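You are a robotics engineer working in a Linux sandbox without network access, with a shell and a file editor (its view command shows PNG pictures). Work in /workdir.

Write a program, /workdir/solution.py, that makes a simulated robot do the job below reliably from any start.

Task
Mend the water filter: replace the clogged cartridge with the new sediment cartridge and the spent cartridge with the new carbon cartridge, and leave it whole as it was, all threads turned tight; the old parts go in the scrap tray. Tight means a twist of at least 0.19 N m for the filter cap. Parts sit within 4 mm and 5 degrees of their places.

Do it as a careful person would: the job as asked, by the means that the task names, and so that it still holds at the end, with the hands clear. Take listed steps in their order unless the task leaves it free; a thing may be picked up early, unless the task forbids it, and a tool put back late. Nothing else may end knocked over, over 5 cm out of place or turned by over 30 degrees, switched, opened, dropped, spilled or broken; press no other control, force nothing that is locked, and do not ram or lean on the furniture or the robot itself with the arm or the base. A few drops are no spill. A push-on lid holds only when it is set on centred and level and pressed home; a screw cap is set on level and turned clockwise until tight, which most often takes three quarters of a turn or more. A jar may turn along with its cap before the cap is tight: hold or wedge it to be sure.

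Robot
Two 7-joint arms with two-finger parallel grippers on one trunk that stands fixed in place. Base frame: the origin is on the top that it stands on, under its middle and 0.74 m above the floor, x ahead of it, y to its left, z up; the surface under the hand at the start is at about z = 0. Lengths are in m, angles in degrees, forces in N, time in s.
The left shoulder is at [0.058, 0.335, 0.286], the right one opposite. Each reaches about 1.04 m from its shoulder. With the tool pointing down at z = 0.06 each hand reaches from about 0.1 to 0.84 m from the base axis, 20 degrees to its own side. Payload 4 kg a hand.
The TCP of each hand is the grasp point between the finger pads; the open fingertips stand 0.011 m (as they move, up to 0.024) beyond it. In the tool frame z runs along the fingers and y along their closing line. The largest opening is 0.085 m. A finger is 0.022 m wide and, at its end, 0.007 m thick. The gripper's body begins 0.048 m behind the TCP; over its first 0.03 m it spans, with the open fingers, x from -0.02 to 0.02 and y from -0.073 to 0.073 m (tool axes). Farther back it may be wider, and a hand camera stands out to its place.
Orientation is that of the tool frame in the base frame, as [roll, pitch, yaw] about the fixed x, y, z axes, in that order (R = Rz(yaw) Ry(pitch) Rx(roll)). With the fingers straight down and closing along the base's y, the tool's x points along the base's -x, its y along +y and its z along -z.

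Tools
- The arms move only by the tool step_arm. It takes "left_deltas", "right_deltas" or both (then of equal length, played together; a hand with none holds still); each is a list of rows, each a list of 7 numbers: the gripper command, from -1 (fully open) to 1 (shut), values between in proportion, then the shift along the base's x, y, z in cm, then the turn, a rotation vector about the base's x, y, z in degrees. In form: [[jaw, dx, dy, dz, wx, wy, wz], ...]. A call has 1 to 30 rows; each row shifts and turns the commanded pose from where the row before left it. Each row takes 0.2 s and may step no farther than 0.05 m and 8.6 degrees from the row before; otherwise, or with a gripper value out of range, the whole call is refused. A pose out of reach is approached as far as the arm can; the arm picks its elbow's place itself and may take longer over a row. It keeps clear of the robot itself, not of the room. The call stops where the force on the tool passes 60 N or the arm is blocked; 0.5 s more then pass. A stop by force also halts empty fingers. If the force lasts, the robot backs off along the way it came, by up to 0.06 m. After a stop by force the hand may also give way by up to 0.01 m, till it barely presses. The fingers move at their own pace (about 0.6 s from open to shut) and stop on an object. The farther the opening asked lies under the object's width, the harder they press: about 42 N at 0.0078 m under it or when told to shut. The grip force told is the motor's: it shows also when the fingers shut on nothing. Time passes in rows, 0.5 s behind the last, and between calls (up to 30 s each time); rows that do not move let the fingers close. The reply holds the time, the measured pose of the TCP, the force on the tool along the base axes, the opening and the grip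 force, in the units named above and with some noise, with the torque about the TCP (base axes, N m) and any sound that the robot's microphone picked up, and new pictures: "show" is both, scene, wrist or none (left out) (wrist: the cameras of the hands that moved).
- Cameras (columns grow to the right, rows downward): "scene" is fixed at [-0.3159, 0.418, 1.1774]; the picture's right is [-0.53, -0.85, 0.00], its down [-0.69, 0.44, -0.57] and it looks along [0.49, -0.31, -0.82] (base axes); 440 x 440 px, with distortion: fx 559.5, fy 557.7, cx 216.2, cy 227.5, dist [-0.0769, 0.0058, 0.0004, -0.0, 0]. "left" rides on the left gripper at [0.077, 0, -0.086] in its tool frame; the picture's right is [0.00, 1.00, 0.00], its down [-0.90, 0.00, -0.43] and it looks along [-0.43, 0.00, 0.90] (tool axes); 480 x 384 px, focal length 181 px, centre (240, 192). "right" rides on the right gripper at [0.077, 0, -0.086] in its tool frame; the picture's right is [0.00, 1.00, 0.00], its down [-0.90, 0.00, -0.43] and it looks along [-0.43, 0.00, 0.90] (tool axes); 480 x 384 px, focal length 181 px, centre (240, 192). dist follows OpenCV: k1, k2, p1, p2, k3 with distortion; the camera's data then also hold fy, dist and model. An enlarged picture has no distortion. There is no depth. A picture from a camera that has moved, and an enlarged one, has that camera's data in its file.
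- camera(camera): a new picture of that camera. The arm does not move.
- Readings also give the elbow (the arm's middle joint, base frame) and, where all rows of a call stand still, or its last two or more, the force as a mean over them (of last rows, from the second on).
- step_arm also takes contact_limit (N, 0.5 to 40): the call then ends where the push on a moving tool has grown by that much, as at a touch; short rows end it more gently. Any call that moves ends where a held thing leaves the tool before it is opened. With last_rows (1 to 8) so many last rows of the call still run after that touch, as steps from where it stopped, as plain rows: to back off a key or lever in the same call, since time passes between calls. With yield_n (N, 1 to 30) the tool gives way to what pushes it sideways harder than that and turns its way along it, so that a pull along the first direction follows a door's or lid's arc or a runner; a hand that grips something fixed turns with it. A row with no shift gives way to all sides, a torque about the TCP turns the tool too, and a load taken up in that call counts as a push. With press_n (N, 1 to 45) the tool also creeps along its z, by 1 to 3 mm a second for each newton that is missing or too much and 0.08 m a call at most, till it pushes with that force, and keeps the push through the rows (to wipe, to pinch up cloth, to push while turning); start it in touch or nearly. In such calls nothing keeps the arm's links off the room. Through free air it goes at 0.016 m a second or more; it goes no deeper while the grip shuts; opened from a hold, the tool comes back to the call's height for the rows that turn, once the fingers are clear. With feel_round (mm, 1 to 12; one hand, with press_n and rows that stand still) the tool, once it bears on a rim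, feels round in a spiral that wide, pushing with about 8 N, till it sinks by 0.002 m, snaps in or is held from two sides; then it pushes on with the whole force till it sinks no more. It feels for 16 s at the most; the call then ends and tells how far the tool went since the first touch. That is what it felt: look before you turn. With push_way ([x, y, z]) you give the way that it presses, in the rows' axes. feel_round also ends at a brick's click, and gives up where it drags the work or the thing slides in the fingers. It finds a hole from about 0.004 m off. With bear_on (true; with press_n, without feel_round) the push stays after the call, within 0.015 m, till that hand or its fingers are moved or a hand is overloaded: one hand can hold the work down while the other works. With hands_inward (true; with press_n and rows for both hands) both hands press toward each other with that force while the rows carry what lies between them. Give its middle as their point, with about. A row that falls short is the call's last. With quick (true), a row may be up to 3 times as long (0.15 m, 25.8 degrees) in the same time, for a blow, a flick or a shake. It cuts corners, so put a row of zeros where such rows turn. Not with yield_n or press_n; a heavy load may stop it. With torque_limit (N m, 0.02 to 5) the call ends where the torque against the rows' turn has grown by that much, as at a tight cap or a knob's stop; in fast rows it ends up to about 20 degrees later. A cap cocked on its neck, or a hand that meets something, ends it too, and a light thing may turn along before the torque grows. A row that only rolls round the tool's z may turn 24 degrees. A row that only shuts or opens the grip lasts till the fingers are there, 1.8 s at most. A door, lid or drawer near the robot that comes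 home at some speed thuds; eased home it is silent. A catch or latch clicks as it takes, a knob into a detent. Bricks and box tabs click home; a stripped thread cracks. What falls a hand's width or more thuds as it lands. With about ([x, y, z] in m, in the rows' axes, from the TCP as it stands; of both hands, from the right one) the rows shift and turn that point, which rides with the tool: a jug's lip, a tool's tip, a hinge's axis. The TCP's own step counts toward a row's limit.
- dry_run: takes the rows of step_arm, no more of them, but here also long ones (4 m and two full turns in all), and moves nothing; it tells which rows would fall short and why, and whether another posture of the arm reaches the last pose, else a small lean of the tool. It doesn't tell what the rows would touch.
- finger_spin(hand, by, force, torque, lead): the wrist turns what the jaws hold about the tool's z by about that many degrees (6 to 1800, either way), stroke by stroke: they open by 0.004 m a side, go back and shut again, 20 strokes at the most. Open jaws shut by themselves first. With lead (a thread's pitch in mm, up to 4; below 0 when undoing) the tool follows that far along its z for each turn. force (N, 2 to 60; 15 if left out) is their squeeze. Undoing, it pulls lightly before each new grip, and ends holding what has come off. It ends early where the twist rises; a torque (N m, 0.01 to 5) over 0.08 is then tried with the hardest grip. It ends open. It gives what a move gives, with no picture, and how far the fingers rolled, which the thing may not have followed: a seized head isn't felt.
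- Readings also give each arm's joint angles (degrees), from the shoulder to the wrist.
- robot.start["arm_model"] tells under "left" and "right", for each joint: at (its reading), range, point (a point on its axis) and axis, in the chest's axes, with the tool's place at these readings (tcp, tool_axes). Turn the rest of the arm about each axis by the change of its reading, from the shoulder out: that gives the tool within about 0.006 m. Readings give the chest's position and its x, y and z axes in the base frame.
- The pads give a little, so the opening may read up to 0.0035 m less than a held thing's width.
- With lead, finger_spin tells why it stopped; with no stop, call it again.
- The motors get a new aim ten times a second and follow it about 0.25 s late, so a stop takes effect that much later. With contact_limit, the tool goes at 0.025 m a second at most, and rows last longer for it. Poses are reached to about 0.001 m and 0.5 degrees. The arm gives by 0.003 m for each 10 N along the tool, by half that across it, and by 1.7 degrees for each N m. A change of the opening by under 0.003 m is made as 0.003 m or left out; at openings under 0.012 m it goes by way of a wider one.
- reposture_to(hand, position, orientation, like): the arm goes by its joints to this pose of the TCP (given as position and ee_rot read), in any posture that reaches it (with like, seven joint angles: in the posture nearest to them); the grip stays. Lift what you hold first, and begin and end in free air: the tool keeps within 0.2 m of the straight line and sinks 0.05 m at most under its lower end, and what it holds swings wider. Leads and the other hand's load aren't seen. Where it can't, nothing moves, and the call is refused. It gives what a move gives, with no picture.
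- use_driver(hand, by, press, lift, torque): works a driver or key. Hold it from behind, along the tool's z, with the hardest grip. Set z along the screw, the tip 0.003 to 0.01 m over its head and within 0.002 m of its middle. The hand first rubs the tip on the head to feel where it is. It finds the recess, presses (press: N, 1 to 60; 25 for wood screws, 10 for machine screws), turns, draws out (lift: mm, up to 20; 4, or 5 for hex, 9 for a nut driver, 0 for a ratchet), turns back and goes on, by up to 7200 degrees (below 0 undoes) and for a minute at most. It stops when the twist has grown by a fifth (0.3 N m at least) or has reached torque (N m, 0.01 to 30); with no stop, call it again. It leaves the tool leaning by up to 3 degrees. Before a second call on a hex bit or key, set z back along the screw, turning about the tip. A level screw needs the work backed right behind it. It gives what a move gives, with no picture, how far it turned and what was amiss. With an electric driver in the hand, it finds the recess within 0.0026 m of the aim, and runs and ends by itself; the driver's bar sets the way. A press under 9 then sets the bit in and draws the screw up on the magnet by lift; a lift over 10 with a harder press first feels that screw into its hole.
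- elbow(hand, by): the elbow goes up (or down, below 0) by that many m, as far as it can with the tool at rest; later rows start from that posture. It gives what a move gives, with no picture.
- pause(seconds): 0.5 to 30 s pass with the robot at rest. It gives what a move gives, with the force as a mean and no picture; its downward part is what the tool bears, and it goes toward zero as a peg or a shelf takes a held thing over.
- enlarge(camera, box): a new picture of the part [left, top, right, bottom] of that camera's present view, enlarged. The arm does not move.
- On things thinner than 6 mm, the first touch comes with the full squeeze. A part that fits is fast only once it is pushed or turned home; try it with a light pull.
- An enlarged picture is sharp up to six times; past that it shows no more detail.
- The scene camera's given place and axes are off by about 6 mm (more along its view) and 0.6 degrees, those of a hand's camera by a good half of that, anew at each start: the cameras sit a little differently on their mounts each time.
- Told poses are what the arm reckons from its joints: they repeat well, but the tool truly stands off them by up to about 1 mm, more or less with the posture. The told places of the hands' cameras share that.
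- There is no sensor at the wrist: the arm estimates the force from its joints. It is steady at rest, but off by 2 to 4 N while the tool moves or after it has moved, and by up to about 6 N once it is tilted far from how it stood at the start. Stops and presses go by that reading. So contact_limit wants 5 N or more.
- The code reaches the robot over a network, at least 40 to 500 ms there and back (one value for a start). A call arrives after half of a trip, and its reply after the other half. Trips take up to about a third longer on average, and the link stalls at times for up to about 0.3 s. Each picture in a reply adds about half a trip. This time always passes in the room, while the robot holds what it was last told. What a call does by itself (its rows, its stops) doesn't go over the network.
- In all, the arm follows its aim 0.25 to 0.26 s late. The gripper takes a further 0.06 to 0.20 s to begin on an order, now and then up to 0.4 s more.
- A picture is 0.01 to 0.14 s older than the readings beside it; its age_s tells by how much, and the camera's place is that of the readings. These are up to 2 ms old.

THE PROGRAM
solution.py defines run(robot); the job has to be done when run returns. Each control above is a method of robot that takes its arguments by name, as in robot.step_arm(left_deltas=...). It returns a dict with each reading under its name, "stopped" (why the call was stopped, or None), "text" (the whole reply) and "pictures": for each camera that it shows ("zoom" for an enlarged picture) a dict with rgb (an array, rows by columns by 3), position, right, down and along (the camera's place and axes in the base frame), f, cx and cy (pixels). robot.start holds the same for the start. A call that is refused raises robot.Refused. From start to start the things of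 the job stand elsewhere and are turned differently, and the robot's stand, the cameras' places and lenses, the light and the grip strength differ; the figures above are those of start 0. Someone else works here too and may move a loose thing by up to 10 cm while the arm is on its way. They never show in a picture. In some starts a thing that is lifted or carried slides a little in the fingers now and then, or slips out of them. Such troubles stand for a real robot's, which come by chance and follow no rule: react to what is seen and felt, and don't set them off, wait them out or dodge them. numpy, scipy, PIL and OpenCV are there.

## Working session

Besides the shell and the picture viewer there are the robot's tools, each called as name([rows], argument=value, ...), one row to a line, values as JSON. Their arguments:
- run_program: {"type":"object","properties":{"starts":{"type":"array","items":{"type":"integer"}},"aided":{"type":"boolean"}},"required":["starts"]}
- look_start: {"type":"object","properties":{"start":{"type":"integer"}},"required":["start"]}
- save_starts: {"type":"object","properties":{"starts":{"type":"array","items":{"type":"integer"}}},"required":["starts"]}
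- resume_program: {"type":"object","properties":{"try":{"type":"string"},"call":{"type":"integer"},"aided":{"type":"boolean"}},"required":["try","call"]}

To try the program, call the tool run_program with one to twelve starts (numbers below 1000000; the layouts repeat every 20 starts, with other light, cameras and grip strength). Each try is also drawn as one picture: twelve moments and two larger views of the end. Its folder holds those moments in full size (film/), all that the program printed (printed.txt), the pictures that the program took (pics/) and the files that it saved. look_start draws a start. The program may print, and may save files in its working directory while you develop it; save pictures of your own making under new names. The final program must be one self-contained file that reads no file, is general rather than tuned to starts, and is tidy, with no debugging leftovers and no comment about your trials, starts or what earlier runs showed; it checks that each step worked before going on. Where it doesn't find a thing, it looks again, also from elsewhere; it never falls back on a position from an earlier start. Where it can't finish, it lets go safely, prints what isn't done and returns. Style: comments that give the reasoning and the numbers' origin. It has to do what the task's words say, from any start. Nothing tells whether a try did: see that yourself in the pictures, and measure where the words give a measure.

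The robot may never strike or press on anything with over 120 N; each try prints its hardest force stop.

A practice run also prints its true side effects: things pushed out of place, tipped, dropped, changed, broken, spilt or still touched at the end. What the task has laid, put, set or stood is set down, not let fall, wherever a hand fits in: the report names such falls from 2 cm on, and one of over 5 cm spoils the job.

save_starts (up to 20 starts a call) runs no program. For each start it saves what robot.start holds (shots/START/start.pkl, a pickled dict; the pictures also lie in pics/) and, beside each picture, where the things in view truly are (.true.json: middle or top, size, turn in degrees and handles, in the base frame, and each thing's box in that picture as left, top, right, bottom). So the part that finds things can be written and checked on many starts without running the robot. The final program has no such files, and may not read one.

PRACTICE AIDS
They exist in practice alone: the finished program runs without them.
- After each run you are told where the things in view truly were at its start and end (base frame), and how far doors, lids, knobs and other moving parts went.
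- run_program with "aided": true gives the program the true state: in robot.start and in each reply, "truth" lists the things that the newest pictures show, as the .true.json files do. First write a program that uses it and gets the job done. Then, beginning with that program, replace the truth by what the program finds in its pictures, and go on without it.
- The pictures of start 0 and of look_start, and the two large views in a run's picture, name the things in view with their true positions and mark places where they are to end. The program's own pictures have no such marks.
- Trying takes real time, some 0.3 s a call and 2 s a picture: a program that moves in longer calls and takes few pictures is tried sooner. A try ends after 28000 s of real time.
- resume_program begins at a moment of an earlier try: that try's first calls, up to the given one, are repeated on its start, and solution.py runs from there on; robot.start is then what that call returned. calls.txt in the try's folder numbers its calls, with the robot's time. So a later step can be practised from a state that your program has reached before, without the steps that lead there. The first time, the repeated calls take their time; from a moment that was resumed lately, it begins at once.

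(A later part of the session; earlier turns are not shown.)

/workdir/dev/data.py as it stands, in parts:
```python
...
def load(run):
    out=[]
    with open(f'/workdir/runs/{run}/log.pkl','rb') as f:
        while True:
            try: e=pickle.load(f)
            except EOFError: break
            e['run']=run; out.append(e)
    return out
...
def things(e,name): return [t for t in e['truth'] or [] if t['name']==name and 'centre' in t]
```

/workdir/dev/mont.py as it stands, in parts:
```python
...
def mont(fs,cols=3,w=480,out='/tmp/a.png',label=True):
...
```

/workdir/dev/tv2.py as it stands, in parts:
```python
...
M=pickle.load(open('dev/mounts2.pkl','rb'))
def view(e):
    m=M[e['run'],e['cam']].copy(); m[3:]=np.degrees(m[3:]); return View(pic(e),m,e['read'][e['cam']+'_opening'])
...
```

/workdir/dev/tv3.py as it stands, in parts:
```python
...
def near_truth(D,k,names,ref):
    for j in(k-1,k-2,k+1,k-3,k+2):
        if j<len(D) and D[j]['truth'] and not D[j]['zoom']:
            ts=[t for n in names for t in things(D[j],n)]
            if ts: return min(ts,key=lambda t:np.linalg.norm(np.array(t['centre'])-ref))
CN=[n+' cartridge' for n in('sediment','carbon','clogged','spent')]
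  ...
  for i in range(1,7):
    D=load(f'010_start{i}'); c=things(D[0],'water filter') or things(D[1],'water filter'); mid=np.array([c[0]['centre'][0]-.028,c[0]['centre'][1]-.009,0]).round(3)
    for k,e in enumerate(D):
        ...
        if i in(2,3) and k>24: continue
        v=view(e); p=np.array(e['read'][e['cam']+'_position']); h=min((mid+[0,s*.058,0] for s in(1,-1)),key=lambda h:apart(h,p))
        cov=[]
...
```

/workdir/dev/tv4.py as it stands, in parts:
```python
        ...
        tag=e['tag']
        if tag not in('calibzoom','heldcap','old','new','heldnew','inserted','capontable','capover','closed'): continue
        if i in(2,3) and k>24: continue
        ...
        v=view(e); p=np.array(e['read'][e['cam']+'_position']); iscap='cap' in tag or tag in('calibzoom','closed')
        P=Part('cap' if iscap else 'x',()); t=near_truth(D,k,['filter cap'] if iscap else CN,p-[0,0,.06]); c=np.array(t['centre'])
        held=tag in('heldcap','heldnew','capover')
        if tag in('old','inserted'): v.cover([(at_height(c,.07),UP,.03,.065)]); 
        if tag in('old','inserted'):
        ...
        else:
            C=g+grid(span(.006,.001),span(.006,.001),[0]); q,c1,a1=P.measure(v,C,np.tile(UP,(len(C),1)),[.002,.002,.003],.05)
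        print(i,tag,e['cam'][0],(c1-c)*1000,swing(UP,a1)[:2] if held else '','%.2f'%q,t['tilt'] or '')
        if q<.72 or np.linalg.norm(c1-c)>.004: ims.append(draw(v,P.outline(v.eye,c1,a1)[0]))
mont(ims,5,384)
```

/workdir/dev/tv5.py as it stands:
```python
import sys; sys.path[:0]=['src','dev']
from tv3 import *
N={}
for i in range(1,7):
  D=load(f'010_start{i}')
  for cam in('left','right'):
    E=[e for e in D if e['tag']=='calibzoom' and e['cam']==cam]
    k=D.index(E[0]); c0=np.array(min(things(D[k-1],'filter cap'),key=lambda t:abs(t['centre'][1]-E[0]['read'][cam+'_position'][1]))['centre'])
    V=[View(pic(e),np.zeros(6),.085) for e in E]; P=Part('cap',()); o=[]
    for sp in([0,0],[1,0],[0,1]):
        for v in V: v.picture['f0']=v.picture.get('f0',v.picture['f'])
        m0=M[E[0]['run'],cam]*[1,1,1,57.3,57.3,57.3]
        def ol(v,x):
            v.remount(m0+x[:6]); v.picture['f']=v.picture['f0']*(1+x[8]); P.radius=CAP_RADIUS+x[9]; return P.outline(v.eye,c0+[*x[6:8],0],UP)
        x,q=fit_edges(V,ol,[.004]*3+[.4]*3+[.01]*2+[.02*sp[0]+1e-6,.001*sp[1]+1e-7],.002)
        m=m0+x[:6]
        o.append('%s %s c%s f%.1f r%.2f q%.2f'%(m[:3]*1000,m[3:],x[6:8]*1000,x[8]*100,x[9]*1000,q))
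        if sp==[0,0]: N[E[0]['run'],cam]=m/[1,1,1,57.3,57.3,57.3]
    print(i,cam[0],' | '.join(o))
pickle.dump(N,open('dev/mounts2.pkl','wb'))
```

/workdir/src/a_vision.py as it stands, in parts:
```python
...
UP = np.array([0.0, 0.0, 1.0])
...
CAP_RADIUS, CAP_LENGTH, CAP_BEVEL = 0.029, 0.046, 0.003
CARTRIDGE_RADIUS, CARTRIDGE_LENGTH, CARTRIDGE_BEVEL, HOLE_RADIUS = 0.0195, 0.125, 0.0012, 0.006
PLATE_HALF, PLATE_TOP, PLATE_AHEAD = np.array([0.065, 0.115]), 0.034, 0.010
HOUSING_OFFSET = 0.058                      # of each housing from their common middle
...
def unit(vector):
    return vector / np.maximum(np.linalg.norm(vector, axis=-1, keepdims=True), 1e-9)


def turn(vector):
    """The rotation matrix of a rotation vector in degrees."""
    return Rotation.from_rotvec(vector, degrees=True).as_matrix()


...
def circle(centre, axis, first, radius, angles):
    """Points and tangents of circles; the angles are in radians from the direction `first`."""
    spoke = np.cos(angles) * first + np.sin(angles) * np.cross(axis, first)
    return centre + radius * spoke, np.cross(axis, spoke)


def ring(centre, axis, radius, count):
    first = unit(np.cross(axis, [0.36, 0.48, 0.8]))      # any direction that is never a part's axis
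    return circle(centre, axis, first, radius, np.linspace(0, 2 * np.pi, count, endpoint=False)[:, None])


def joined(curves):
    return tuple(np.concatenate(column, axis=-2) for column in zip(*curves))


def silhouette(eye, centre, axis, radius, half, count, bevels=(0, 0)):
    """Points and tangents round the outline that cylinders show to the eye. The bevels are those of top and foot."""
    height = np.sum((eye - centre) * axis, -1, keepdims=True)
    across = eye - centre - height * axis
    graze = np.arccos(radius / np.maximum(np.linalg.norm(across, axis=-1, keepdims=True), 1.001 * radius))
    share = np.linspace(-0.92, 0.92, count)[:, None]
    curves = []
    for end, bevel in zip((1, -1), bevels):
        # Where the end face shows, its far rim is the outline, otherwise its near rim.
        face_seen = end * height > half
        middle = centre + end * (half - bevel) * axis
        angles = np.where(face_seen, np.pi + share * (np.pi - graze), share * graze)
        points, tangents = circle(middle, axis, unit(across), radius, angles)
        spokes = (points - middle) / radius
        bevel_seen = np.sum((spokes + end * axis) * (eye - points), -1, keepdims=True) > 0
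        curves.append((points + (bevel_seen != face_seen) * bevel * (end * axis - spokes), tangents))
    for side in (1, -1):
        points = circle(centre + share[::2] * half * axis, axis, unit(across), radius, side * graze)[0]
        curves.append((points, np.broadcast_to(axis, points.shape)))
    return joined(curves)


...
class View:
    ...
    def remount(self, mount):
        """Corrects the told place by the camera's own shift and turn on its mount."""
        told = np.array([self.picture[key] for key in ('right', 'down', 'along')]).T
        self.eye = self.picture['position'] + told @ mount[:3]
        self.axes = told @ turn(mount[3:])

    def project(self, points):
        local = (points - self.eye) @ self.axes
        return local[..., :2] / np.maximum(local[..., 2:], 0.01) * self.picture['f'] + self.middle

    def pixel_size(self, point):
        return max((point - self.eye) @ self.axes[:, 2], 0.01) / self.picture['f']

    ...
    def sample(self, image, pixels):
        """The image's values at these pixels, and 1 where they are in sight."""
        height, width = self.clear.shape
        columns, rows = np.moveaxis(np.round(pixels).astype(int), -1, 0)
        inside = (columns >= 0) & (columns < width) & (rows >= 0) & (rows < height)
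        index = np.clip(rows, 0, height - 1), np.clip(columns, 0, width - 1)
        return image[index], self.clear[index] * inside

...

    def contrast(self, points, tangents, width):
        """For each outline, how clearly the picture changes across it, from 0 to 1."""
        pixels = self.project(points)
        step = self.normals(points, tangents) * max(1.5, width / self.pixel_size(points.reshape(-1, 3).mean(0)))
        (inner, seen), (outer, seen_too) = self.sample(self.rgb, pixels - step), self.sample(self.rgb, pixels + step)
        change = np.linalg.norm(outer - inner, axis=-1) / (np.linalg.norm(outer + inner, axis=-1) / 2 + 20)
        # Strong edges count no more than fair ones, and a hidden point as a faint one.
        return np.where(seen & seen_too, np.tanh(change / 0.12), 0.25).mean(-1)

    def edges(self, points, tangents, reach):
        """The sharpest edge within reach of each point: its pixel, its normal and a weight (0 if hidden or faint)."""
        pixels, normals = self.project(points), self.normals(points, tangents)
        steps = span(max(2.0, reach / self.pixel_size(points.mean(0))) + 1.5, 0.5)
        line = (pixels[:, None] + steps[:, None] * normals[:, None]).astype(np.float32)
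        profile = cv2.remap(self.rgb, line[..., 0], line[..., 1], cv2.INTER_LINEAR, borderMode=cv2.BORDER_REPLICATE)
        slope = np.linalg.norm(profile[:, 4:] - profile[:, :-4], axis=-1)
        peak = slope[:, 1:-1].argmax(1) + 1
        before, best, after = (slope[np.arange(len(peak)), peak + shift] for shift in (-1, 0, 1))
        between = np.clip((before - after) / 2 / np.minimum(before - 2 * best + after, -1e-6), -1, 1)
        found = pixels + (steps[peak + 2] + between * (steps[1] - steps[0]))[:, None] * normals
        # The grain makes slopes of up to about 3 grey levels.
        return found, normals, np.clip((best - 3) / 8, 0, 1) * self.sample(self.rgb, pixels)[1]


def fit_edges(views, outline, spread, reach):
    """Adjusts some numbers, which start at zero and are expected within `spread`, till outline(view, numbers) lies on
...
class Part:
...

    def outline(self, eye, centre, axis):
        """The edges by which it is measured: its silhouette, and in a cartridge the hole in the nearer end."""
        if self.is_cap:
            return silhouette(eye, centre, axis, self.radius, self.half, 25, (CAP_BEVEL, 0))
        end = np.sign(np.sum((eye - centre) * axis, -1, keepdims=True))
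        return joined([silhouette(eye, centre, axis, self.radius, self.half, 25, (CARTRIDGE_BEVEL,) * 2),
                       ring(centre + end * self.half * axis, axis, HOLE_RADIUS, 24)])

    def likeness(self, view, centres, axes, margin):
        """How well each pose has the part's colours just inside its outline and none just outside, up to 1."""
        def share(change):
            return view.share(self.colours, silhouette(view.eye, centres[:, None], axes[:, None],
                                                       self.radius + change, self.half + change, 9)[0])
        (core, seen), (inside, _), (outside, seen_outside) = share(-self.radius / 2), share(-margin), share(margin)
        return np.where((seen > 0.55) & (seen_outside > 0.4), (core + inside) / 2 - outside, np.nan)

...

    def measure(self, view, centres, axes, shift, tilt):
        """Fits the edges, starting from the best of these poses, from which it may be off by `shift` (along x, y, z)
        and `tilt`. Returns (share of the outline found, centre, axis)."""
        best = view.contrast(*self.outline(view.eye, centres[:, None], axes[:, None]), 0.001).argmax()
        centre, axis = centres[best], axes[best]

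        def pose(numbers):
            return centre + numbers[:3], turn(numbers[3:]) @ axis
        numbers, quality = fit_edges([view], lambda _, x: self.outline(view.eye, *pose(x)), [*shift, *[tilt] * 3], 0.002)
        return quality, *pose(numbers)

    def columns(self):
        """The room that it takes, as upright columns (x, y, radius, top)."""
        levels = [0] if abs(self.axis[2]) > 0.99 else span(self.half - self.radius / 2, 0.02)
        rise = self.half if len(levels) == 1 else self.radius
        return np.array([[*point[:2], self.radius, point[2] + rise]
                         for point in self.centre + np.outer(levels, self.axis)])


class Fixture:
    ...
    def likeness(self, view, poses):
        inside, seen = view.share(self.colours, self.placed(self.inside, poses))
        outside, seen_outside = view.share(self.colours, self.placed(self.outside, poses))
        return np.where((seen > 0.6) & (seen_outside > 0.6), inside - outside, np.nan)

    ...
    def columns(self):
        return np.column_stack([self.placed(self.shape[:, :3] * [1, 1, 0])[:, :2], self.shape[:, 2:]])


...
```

View /tmp/a.png

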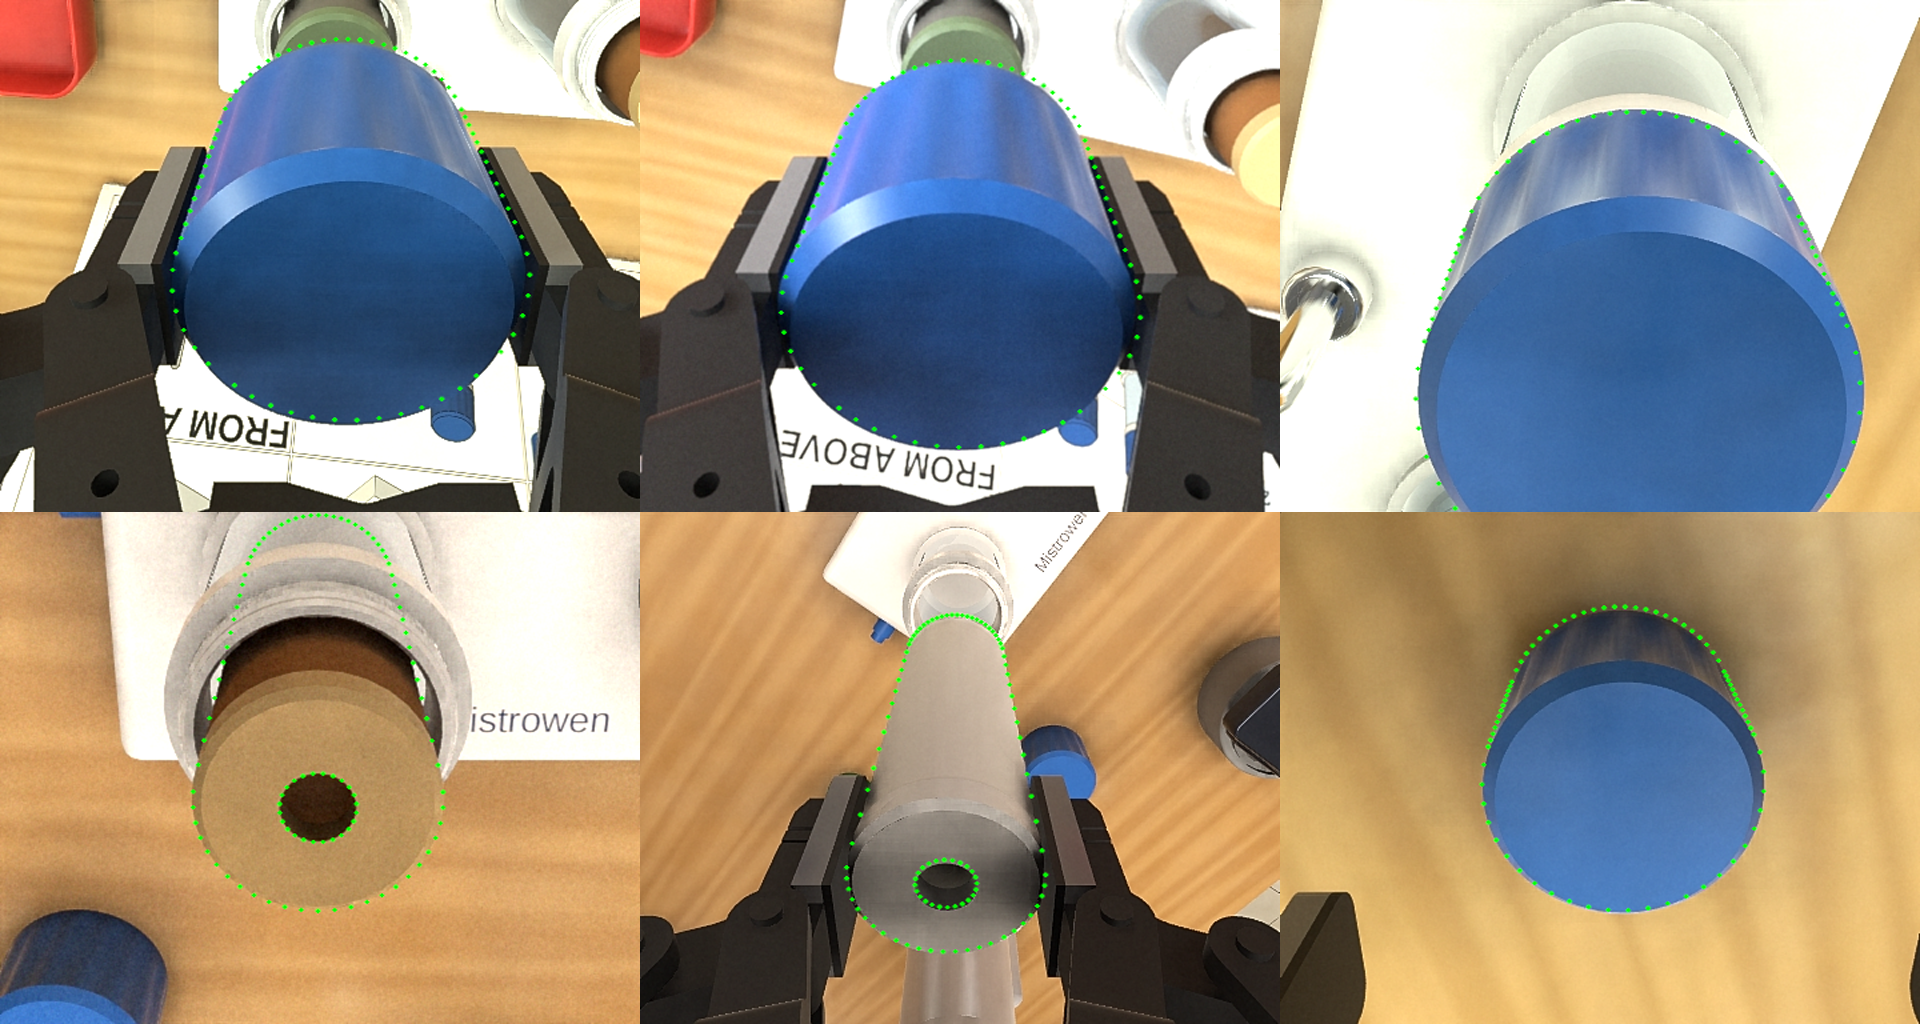

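```bash
cd /workdir && cat > dev/tv6.py <<'E'
import sys; sys.path[:0]=['src','dev']
from tv3 import *
np.set_printoptions(precision=2)
def cap(eye,c,R,br,ba,lo,hi,Rb):
    across=(eye-c)*[1,1,0]; n=unit(across); g=np.arccos(R/np.linalg.norm(across)); sh=np.linspace(-.92,.92,25)[:,None]
    far=np.pi+sh*(np.pi-g); o,t=circle(c+(hi-ba)*UP,UP,n,R,far); i,_=circle(c+hi*UP,UP,n,R-br,far)
    sp=(o-c)*[1,1,0]/R; seen=np.sum((sp*ba+UP*br)*(eye-o),-1,keepdims=True)>0
    return joined([(np.where(seen,o,i),t),circle(c+lo*UP,UP,n,Rb,sh*g),circle(c+(hi-ba)*UP,UP,n,R,sh[::2]*g),circle(c+hi*UP,UP,n,R-br,sh[::2]*g)])
X=[]
for i in range(1,7):
  D=load(f'010_start{i}')
  for cam in('left','right'):
    E=[e for e in D if e['tag']=='calibzoom' and e['cam']==cam]
    k=D.index(E[0]); c0=np.array(min(things(D[k-1],'filter cap'),key=lambda t:abs(t['centre'][1]-E[0]['read'][cam+'_position'][1]))['centre'])
    h=[e for e in D if e['tag']=='heldcap' and e['cam']==cam][0]; p=np.array(h['read'][cam+'_position'])
    ch=np.array(near_truth(D,D.index(h),['filter cap'],p)['centre'])
    V=[view(e) for e in E+[h]]; m0=M[E[0]['run'],cam]*[1,1,1,57.3,57.3,57.3]
    def ol(v,x):
        v.remount(m0+x[:6]); c=ch+x[8:11] if v is V[3] else c0+[*x[6:8],0]
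        return cap(v.eye,c,.029,.003+x[11],.003+x[12],-.023+x[13],.023,.029+x[14])
    x,q=fit_edges(V,ol,[.002]*3+[.3]*3+[.002]*2+[.001]*3+[.001]*4,.0012); X.append(x[11:])
    print(i,cam[0],x[:3]*1000,x[3:6],x[6:8]*1000,x[8:11]*1000,x[11:]*1000,'%.2f'%q)
print(np.median(X,0)*1000)
E
python3 dev/tv6.py
```

```text
1 l [0.04 0.06 1.53] [ 0.06 -0.02 -0.01] [-0.15 -0.05] [0.29 0.68 0.16] [-0.07  0.99  0.28 -0.14] 0.95
1 r [ 0.04 -0.26  0.38] [-0.04 -0.01 -0.02] [ 0.31 -0.25] [-0.09 -0.14  0.24] [ 0.17  0.37 -0.06  0.01] 0.93
2 l [ 0.   -0.78  0.36] [-0.17  0.01  0.02] [ 0.74 -0.13] [-0.05 -0.64  0.  ] [ 0.13  0.53 -0.32  0.01] 0.95
2 r [-0.15 -0.63  0.9 ] [-0.09  0.05  0.01] [-0.34 -0.04] [ 0.72 -0.71 -0.68] [ 0.    0.96 -0.63 -0.05] 0.96
3 l [-0.04 -0.44  1.33] [-0.08  0.01 -0.  ] [0.29 0.29] [0.04 1.04 0.19] [-0.03  0.84  0.32 -0.16] 0.95
3 r [-0.11 -0.18  1.03] [0.05 0.04 0.01] [-0.92 -0.31] [-0.84 -0.42 -0.41] [-0.05  1.06 -0.49 -0.01] 0.94
4 l [-0.06 -0.26  1.56] [-0.02  0.03 -0.02] [0.29 0.12] [-0.24  0.74 -0.87] [-0.1   1.08  0.25 -0.21] 0.96
4 r [-0.02 -0.53  1.05] [-0.04  0.01 -0.  ] [-0.47  0.42] [-1.13 -0.65 -0.34] [-0.01  1.02 -0.36 -0.  ] 0.97
5 l [-0.   -0.32  0.96] [ 0.01 -0.   -0.  ] [-0.17 -0.45] [-0.11 -0.19 -0.66] [-0.02  1.04 -0.15  0.02] 0.96
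5 r [-0.07 -0.66  0.66] [-0.05  0.02  0.02] [0.72 0.39] [ 0.29  0.26 -0.44] [ 0.03  1.04 -0.9   0.1 ] 0.97
6 l [ 0.1  -0.19  1.1 ] [ 0.05 -0.05 -0.03] [0.23 0.01] [ 1.12 -0.05 -0.12] [-0.01  1.06 -0.07  0.02] 0.96
6 r [-0.07 -0.72  0.73] [-0.07  0.02 -0.  ] [-0.26 -0.34] [ 0.91 -0.37 -0.66] [ 0.03  1.05 -0.59  0.12] 0.96
[-0.01  1.03 -0.24  0.  ]
```

```bash
cd /workdir && python3 - <<'E'
s=open('src/a_vision.py').read()
s=s.replace("""        middle = centre + end * (half - bevel) * axis
""","""        middle = centre + end * (half - BEVEL_STEEPNESS * bevel) * axis
""")
s=s.replace("""        bevel_seen = np.sum((spokes + end * axis) * (eye - points), -1, keepdims=True) > 0
        curves.append((points + (bevel_seen != face_seen) * bevel * (end * axis - spokes), tangents))
""","""        bevel_seen = np.sum((BEVEL_STEEPNESS * spokes + end * axis) * (eye - points), -1, keepdims=True) > 0
        curves.append((points + (bevel_seen != face_seen) * bevel * (BEVEL_STEEPNESS * end * axis - spokes), tangents))
""")
s=s.replace("""PLATE_HALF, PLATE_TOP""","""BEVEL_STEEPNESS = 4 / 3                     # a bevel's height over its width
END_PIECE = 0.006                           # length of a cartridge's coloured ends
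PLATE_HALF, PLATE_TOP""",1)
old=s[s.index("    def outline(self, eye"):s.index("    def likeness(self, view, centres")]
new='''    def outline(self, eye, centre, axis, housed=False):
        """The edges by which it is measured: its silhouette, and a cap's top face or a cartridge's hole. Of a
        cartridge in a housing only the upper end piece shows."""
        end = 1 if self.is_cap else np.sign(np.sum((eye - centre) * axis, -1, keepdims=True))
        face = ring(centre + end * self.half * axis, axis, CAP_RADIUS - CAP_BEVEL if self.is_cap else HOLE_RADIUS, 32)
        half, bevels = self.half, (CAP_BEVEL, 0) if self.is_cap else (CARTRIDGE_BEVEL,) * 2
        if housed and not self.is_cap:
            half, bevels = END_PIECE / 2, (CARTRIDGE_BEVEL, 0)
        return joined([face, silhouette(eye, centre + (self.half - half) * axis, axis, self.radius, half, 21, bevels)])

'''
s=s.replace(old,new)
old=s[s.index("    def measure(self"):s.index("    def columns(self):\n        \"\"\"The room")]
new='''    def measure(self, view, centres, axes, shift, tilt, housed=False):
        """Fits the edges, starting from the likeliest of these poses, from which it may be off by `shift` (along x, y
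        and z) and by `tilt`. Returns (share of the outline found, centre, axis)."""
        def fit(index):
            def pose(numbers):
                return centres[index] + numbers[:3], turn(numbers[3:]) @ axes[index]
            numbers, quality = fit_edges([view], lambda _, x: self.outline(view.eye, *pose(x), housed),
                                         [*shift, tilt, tilt, tilt], 0.002)
            return quality, *pose(numbers)
        starts = view.sharpest(*self.outline(view.eye, centres[:, None], axes[:, None], housed))
        return max(map(fit, starts), key=lambda result: result[0])

'''
s=s.replace(old,new)
old=s[s.index("    def contrast(self"):s.index("    def edges(self")]
new='''    def sharpest(self, points, tangents):
        """Which of these outlines have the clearest change across them, judged over three widths."""
        pixels, normals, best = self.project(points), self.normals(points, tangents), set()
        for width in (0.0005, 0.0012, 0.0025):
            step = normals * max(1.5, width / self.pixel_size(points.mean((0, 1))))
            (inner, seen), (outer, seen_too) = self.sample(self.rgb, pixels - step), self.sample(self.rgb, pixels + step)
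            change = np.linalg.norm(outer - inner, axis=-1) / (np.linalg.norm(outer + inner, axis=-1) / 2 + 20)
            # Strong edges count no more than fair ones, and a hidden point as a faint one.
            best.add(np.where(seen & seen_too, np.tanh(change / 0.12), 0.25).mean(-1).argmax())
        return sorted(best)

'''
s=s.replace(old,new)
open('src/a_vision.py','w').write(s)
s=open('dev/tv4.py').read()
a=s.index("        if tag in('old','inserted'): v.cover"); b=s.index("        g=c+")
s=s[:a]+"        housed=tag in('old','inserted')\n"+s[b:]
s=s.replace("[.002,.002,.003],.05)","[.002,.002,.003],.05,housed)").replace("P.outline(v.eye,c1,a1)","P.outline(v.eye,c1,a1,housed)").replace("mont(ims,5,384)","ims and mont(ims,4,480)")
open('dev/tv4.py','w').write(s)
E
python3 dev/tv5.py | cut -d'|' -f1 | paste - -; time python3 dev/tv4.py | grep -v "calibzoom\|closed" | paste - - -
```

```text
1 l [ 0.8 -2.2 -5.9] [0.1 0.2 0.1] c[-0.1 -0. ] f-0.0 r-0.00 q0.86 	1 r [-1.6 -2.1 -2.1] [ 0.1 -0.3 -0.1] c[ 0.4 -0.3] f0.0 r0.00 q0.88 
2 l [-0.6  1.5  4. ] [0.5 0.3 0.3] c[ 0.7 -0.1] f-0.0 r0.00 q0.91 	2 r [ 0.7  1.  -0.3] [ 0.1 -0.2 -0.2] c[-0.3 -0.1] f0.0 r-0.00 q0.89 
3 l [-0.6  2.6 -8.3] [-0.1  0.  -0.1] c[0.3 0.3] f-0.0 r-0.00 q0.87 	3 r [-0.1 -0.1  7. ] [-0.  -0.4 -0.2] c[-0.9 -0.3] f0.0 r-0.00 q0.87 
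4 l [-0.6  1.1 -2.7] [-0.5  0.4  0.1] c[0.3 0.2] f-0.0 r-0.00 q0.89 	4 r [ 2.4  3.1 -1.6] [-0.1  0.2  0.1] c[-0.4  0.4] f0.0 r-0.00 q0.89 
5 l [3.3 0.  2. ] [-0.1 -0.1 -0.1] c[-0.2 -0.5] f0.0 r-0.00 q0.89 	5 r [0.9 2.  0.1] [ 0.3 -0.1 -0. ] c[0.7 0.3] f0.0 r0.00 q0.90 
6 l [2.2 1.5 3. ] [ 0.   0.2 -0. ] c[ 0.2 -0. ] f0.0 r-0.00 q0.90 	6 r [-4.2  4.1  2.9] [ 0.4 -0.2 -0.2] c[-0.2 -0.4] f0.0 r0.00 q0.90 
1 heldcap l [0.3 2.4 0.7] [-6.5 -0.1] 0.96 	1 heldcap r [ 0.2 -0.4 -0.7] [0.9 0.9] 0.96 1	1 old r [ 0.9 -0.3  0.2]  0.93 
1 old r [ 1.2 -0.3  0.3]  0.95 	1 new l [-0.7  0.5 -1.5]  0.92 	1 heldnew l [-0.3  0.8 -1.4] [-0.5 -0. ] 0.93 
1 inserted l [ 0.8 -0.6  1.2]  0.72 	1 new l [-0.4  0.8 -2.4]  0.91 	1 heldnew l [-0.6  0.9 -1.9] [-0.4 -0.2] 0.99 
1 inserted l [ 0.4 -0.1 -0.2]  0.86 	1 capontable l [-0.1 -0.1 -0.2]  0.85 	1 capover l [0.5 2.4 1.1] [-6.6  0.2] 0.92 
1 capontable r [ 0.3  0.  -0.3]  0.89 	1 capover r [-1.3 -0.3  0.8] [ 0.7 -6.2] 0.88 	2 heldcap l [-0.3  1.  -0.2] [-5.5 -0.9] 0.98 
2 heldcap r [ 0.7 -0.6 -0.8] [-0.3  0.3] 0.98 	3 heldcap l [-0.3  2.6  0.8] [-6.1 -1.2] 0.87 	3 heldcap r [-2.7 -0.9 -0.2] [ 1.6 -6. ] 0.98 
4 heldcap l [-0.2  2.3 -0.3] [-6.6  0. ] 1.00 	4 heldcap r [-1.2 -0.6 -0.4] [-0.2 -0.1] 0.90 	4 old r [-0.6 -0.1 -0.3]  0.92 
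4 old r [ 0.4 -0.  -0.2]  0.89 	4 new r [-1.  -1.9 -2.7]  0.95 	4 heldnew r [-1.2 -0.4 -3.2] [ 0.4 -0.9] 0.93 1
4 inserted r [-0.4 -0.7 -0.8]  0.77 	4 new l [ 0.2  1.8 -2.8]  0.90 	5 heldcap l [ 0.2  1.6 -0.4] [-6.   0.9] 1.00 
5 heldcap r [-1.8 -0.2  0.1] [ 1.5 -5.5] 1.00 	5 old r [1.  0.  0.2]  0.95 	5 old r [0.8 0.1 0. ]  0.95 
5 new l [-0.5 -0.2 -2.1]  0.89 	5 heldnew l [-0.1  0.  -1.2] [-0.8 -0.5] 0.91 	5 inserted l [ 0.8 -1.   0. ]  0.72 
5 new l [-0.2  0.2 -1.4]  0.93 	5 heldnew l [-0.7  1.3 -0.9] [-0.4 -0.6] 0.99 	5 inserted l [-0.  -0.7 -1.1]  0.80 
5 capontable l [-0.4 -1.2 -0.4]  0.91 	5 capover l [0.7 2.5 1.8] [-6.6  1.1] 1.00 	5 capontable r [ 0.4  0.6 -0.2]  0.89 
5 capover r [-1.7 -0.5  0.3] [ 1.2 -5.8] 1.00 	6 heldcap l [1.2 1.9 0.4] [-6.2  0.6] 0.92 	6 heldcap r [ 0.7 -0.4 -0.7] [-0.2  0.2] 0.92 
6 old r [ 0.1 -0.8  0.1]  0.94 	6 old r [ 0.5 -0.8  0.4]  0.92 	6 new l [ 0.1  0.1 -1.2]  0.97 
6 heldnew l [-0.6  0.5 -1.3] [-0.  -0.9] 0.89 	6 inserted l [ 0.8 -0.1  0.3]  0.79 	6 new l [ 0.6  0.5 -0.9]  0.93 
6 heldnew l [ 0.3  0.2 -1.4] [-0.4 -0.3] 0.91 	6 inserted l [ 0.9 -0.5  0. ]  0.94 	6 capontable l [ 0.2  0.3 -0.4]  0.88 
6 capover l [0.6 1.4 1. ] [-6.  1.] 1.00 	6 capontable r [-0.2 -0.9 -0.2]  0.86 	6 capover r [-1.7  0.1  0.8] [ 1.1 -5.5] 0.89 
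real	0m26.742s
user	0m26.634s
sys	0m0.215s
```

```bash
cd /workdir && python3 - <<'E'
s=open('src/a_vision.py').read()
old=s[s.index("    def outline(self, eye"):s.index("    def likeness(self, view, centres")]
new='''    def outline(self, eye, centre, axis, housed=False):
        """The edges by which it is measured: a cap's top face or a cartridge's hole, the band round that end, and
        the whole silhouette unless a housing hides it."""
        if self.is_cap:
            inner, band, bevels = CAP_RADIUS - CAP_BEVEL, BEVEL_STEEPNESS * CAP_BEVEL, (CAP_BEVEL, 0)
        else:
            inner, band, bevels = HOLE_RADIUS, END_PIECE, (CARTRIDGE_BEVEL, CARTRIDGE_BEVEL)
            axis = axis * np.sign(np.sum((eye - centre) * axis, -1, keepdims=True))     # both ends are alike
        curves = [ring(centre + self.half * axis, axis, inner, 32),
                  silhouette(eye, centre + (self.half - band / 2) * axis, axis, self.radius, band / 2, 15, (bevels[0], 0))]
        if self.is_cap or not housed:
            curves.append(silhouette(eye, centre, axis, self.radius, self.half, 21, bevels))
        return joined(curves)

'''
s=s.replace(old,new)
open('src/a_vision.py','w').write(s)
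E
python3 dev/tv5.py >/dev/null; cat > dev/tv7.py <<'E'
import sys; sys.path[:0]=['src','dev']
from tv3 import *
import a_vision as AV
np.set_printoptions(precision=2); X=[]
for i in(1,4,5,6):
  D=load(f'010_start{i}')
  for k,e in enumerate(D):
    if e['tag'] not in('new','heldnew'): continue
    v=view(e); p=np.array(e['read'][e['cam']+'_position']); t=near_truth(D,k,CN,p-[0,0,.06]); c=np.array(t['centre'])-[0,0,.0005*(e['tag']=='new')]
    def ol(v,x):
        cc=c+x[:3]; r=.0195+x[3]; b=.0012+x[4]; ep=.006+x[5]
        a=silhouette(v.eye,cc+(.0625-ep/2)*UP,UP,r,ep/2,15,(b,0)); s=silhouette(v.eye,cc,UP,r,.0625,21,(b,b)); s2=silhouette(v.eye,cc,UP,r+x[7],.0625,21,(b,b))
        return joined([ring(cc+.0625*UP,UP,.006+x[6],32),a,(s[0][:42],s[1][:42]),(s2[0][42:],s2[1][42:])])
    x,q=fit_edges([v],ol,[.002,.002,.0002,.0005,.001,.002,.0005,.0005],.0015); X.append(x); print(i,e['tag'],t['name'][:3],e['cam'][0],x*1000,'%.2f'%q)
print(np.median(X,0)*1000)
E
python3 dev/tv7.py
```

```text
1 new sed l [-0.51  0.03 -0.18  0.15  0.07 -4.1  -0.15 -0.31] 0.86
1 heldnew sed l [ 0.39  0.25 -0.03  0.02  0.26 -0.17 -0.17 -0.2 ] 0.86
1 new car l [ 0.44  0.56 -0.11 -0.05  0.22  2.83 -0.21 -0.42] 0.94
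1 heldnew car l [ 0.11 -0.15  0.06 -0.33 -0.    3.38 -0.14 -0.16] 0.98
4 new sed r [-0.76 -0.76 -0.17 -0.04  0.04 -4.08 -0.15 -0.35] 0.92
4 heldnew sed r [-0.63  1.17  0.07  0.24  0.66  0.74 -0.25 -0.84] 0.82
4 new car l [ 0.42  0.78 -0.21 -0.15  0.03  3.16 -0.17 -0.39] 0.92
5 new sed l [ 0.42 -0.34 -0.09  0.01  0.02 -4.23 -0.1  -0.29] 0.85
5 heldnew sed l [ 0.09 -0.17  0.1   0.55  1.01  1.81 -0.12 -0.66] 0.88
5 new car l [ 0.39 -0.11  0.19 -0.07  0.27  2.07 -0.15 -0.38] 0.94
5 heldnew car l [-0.37  0.04  0.17 -0.07  0.36  2.11 -0.15 -0.42] 0.95
6 new sed l [ 0.2  -0.23 -0.09  0.11  0.18 -4.31 -0.07 -0.29] 0.90
6 heldnew sed l [-0.81 -0.39 -0.02  0.05  0.48  2.65 -0.11 -0.04] 0.70
6 new car l [ 0.65  0.37  0.1  -0.01  0.05  2.14 -0.11 -0.32] 0.90
6 heldnew car l [ 0.68 -0.65  0.11  0.11  0.55  1.93 -0.1  -0.47] 0.91
[ 0.2  -0.11 -0.02  0.01  0.22  1.93 -0.15 -0.35]
```

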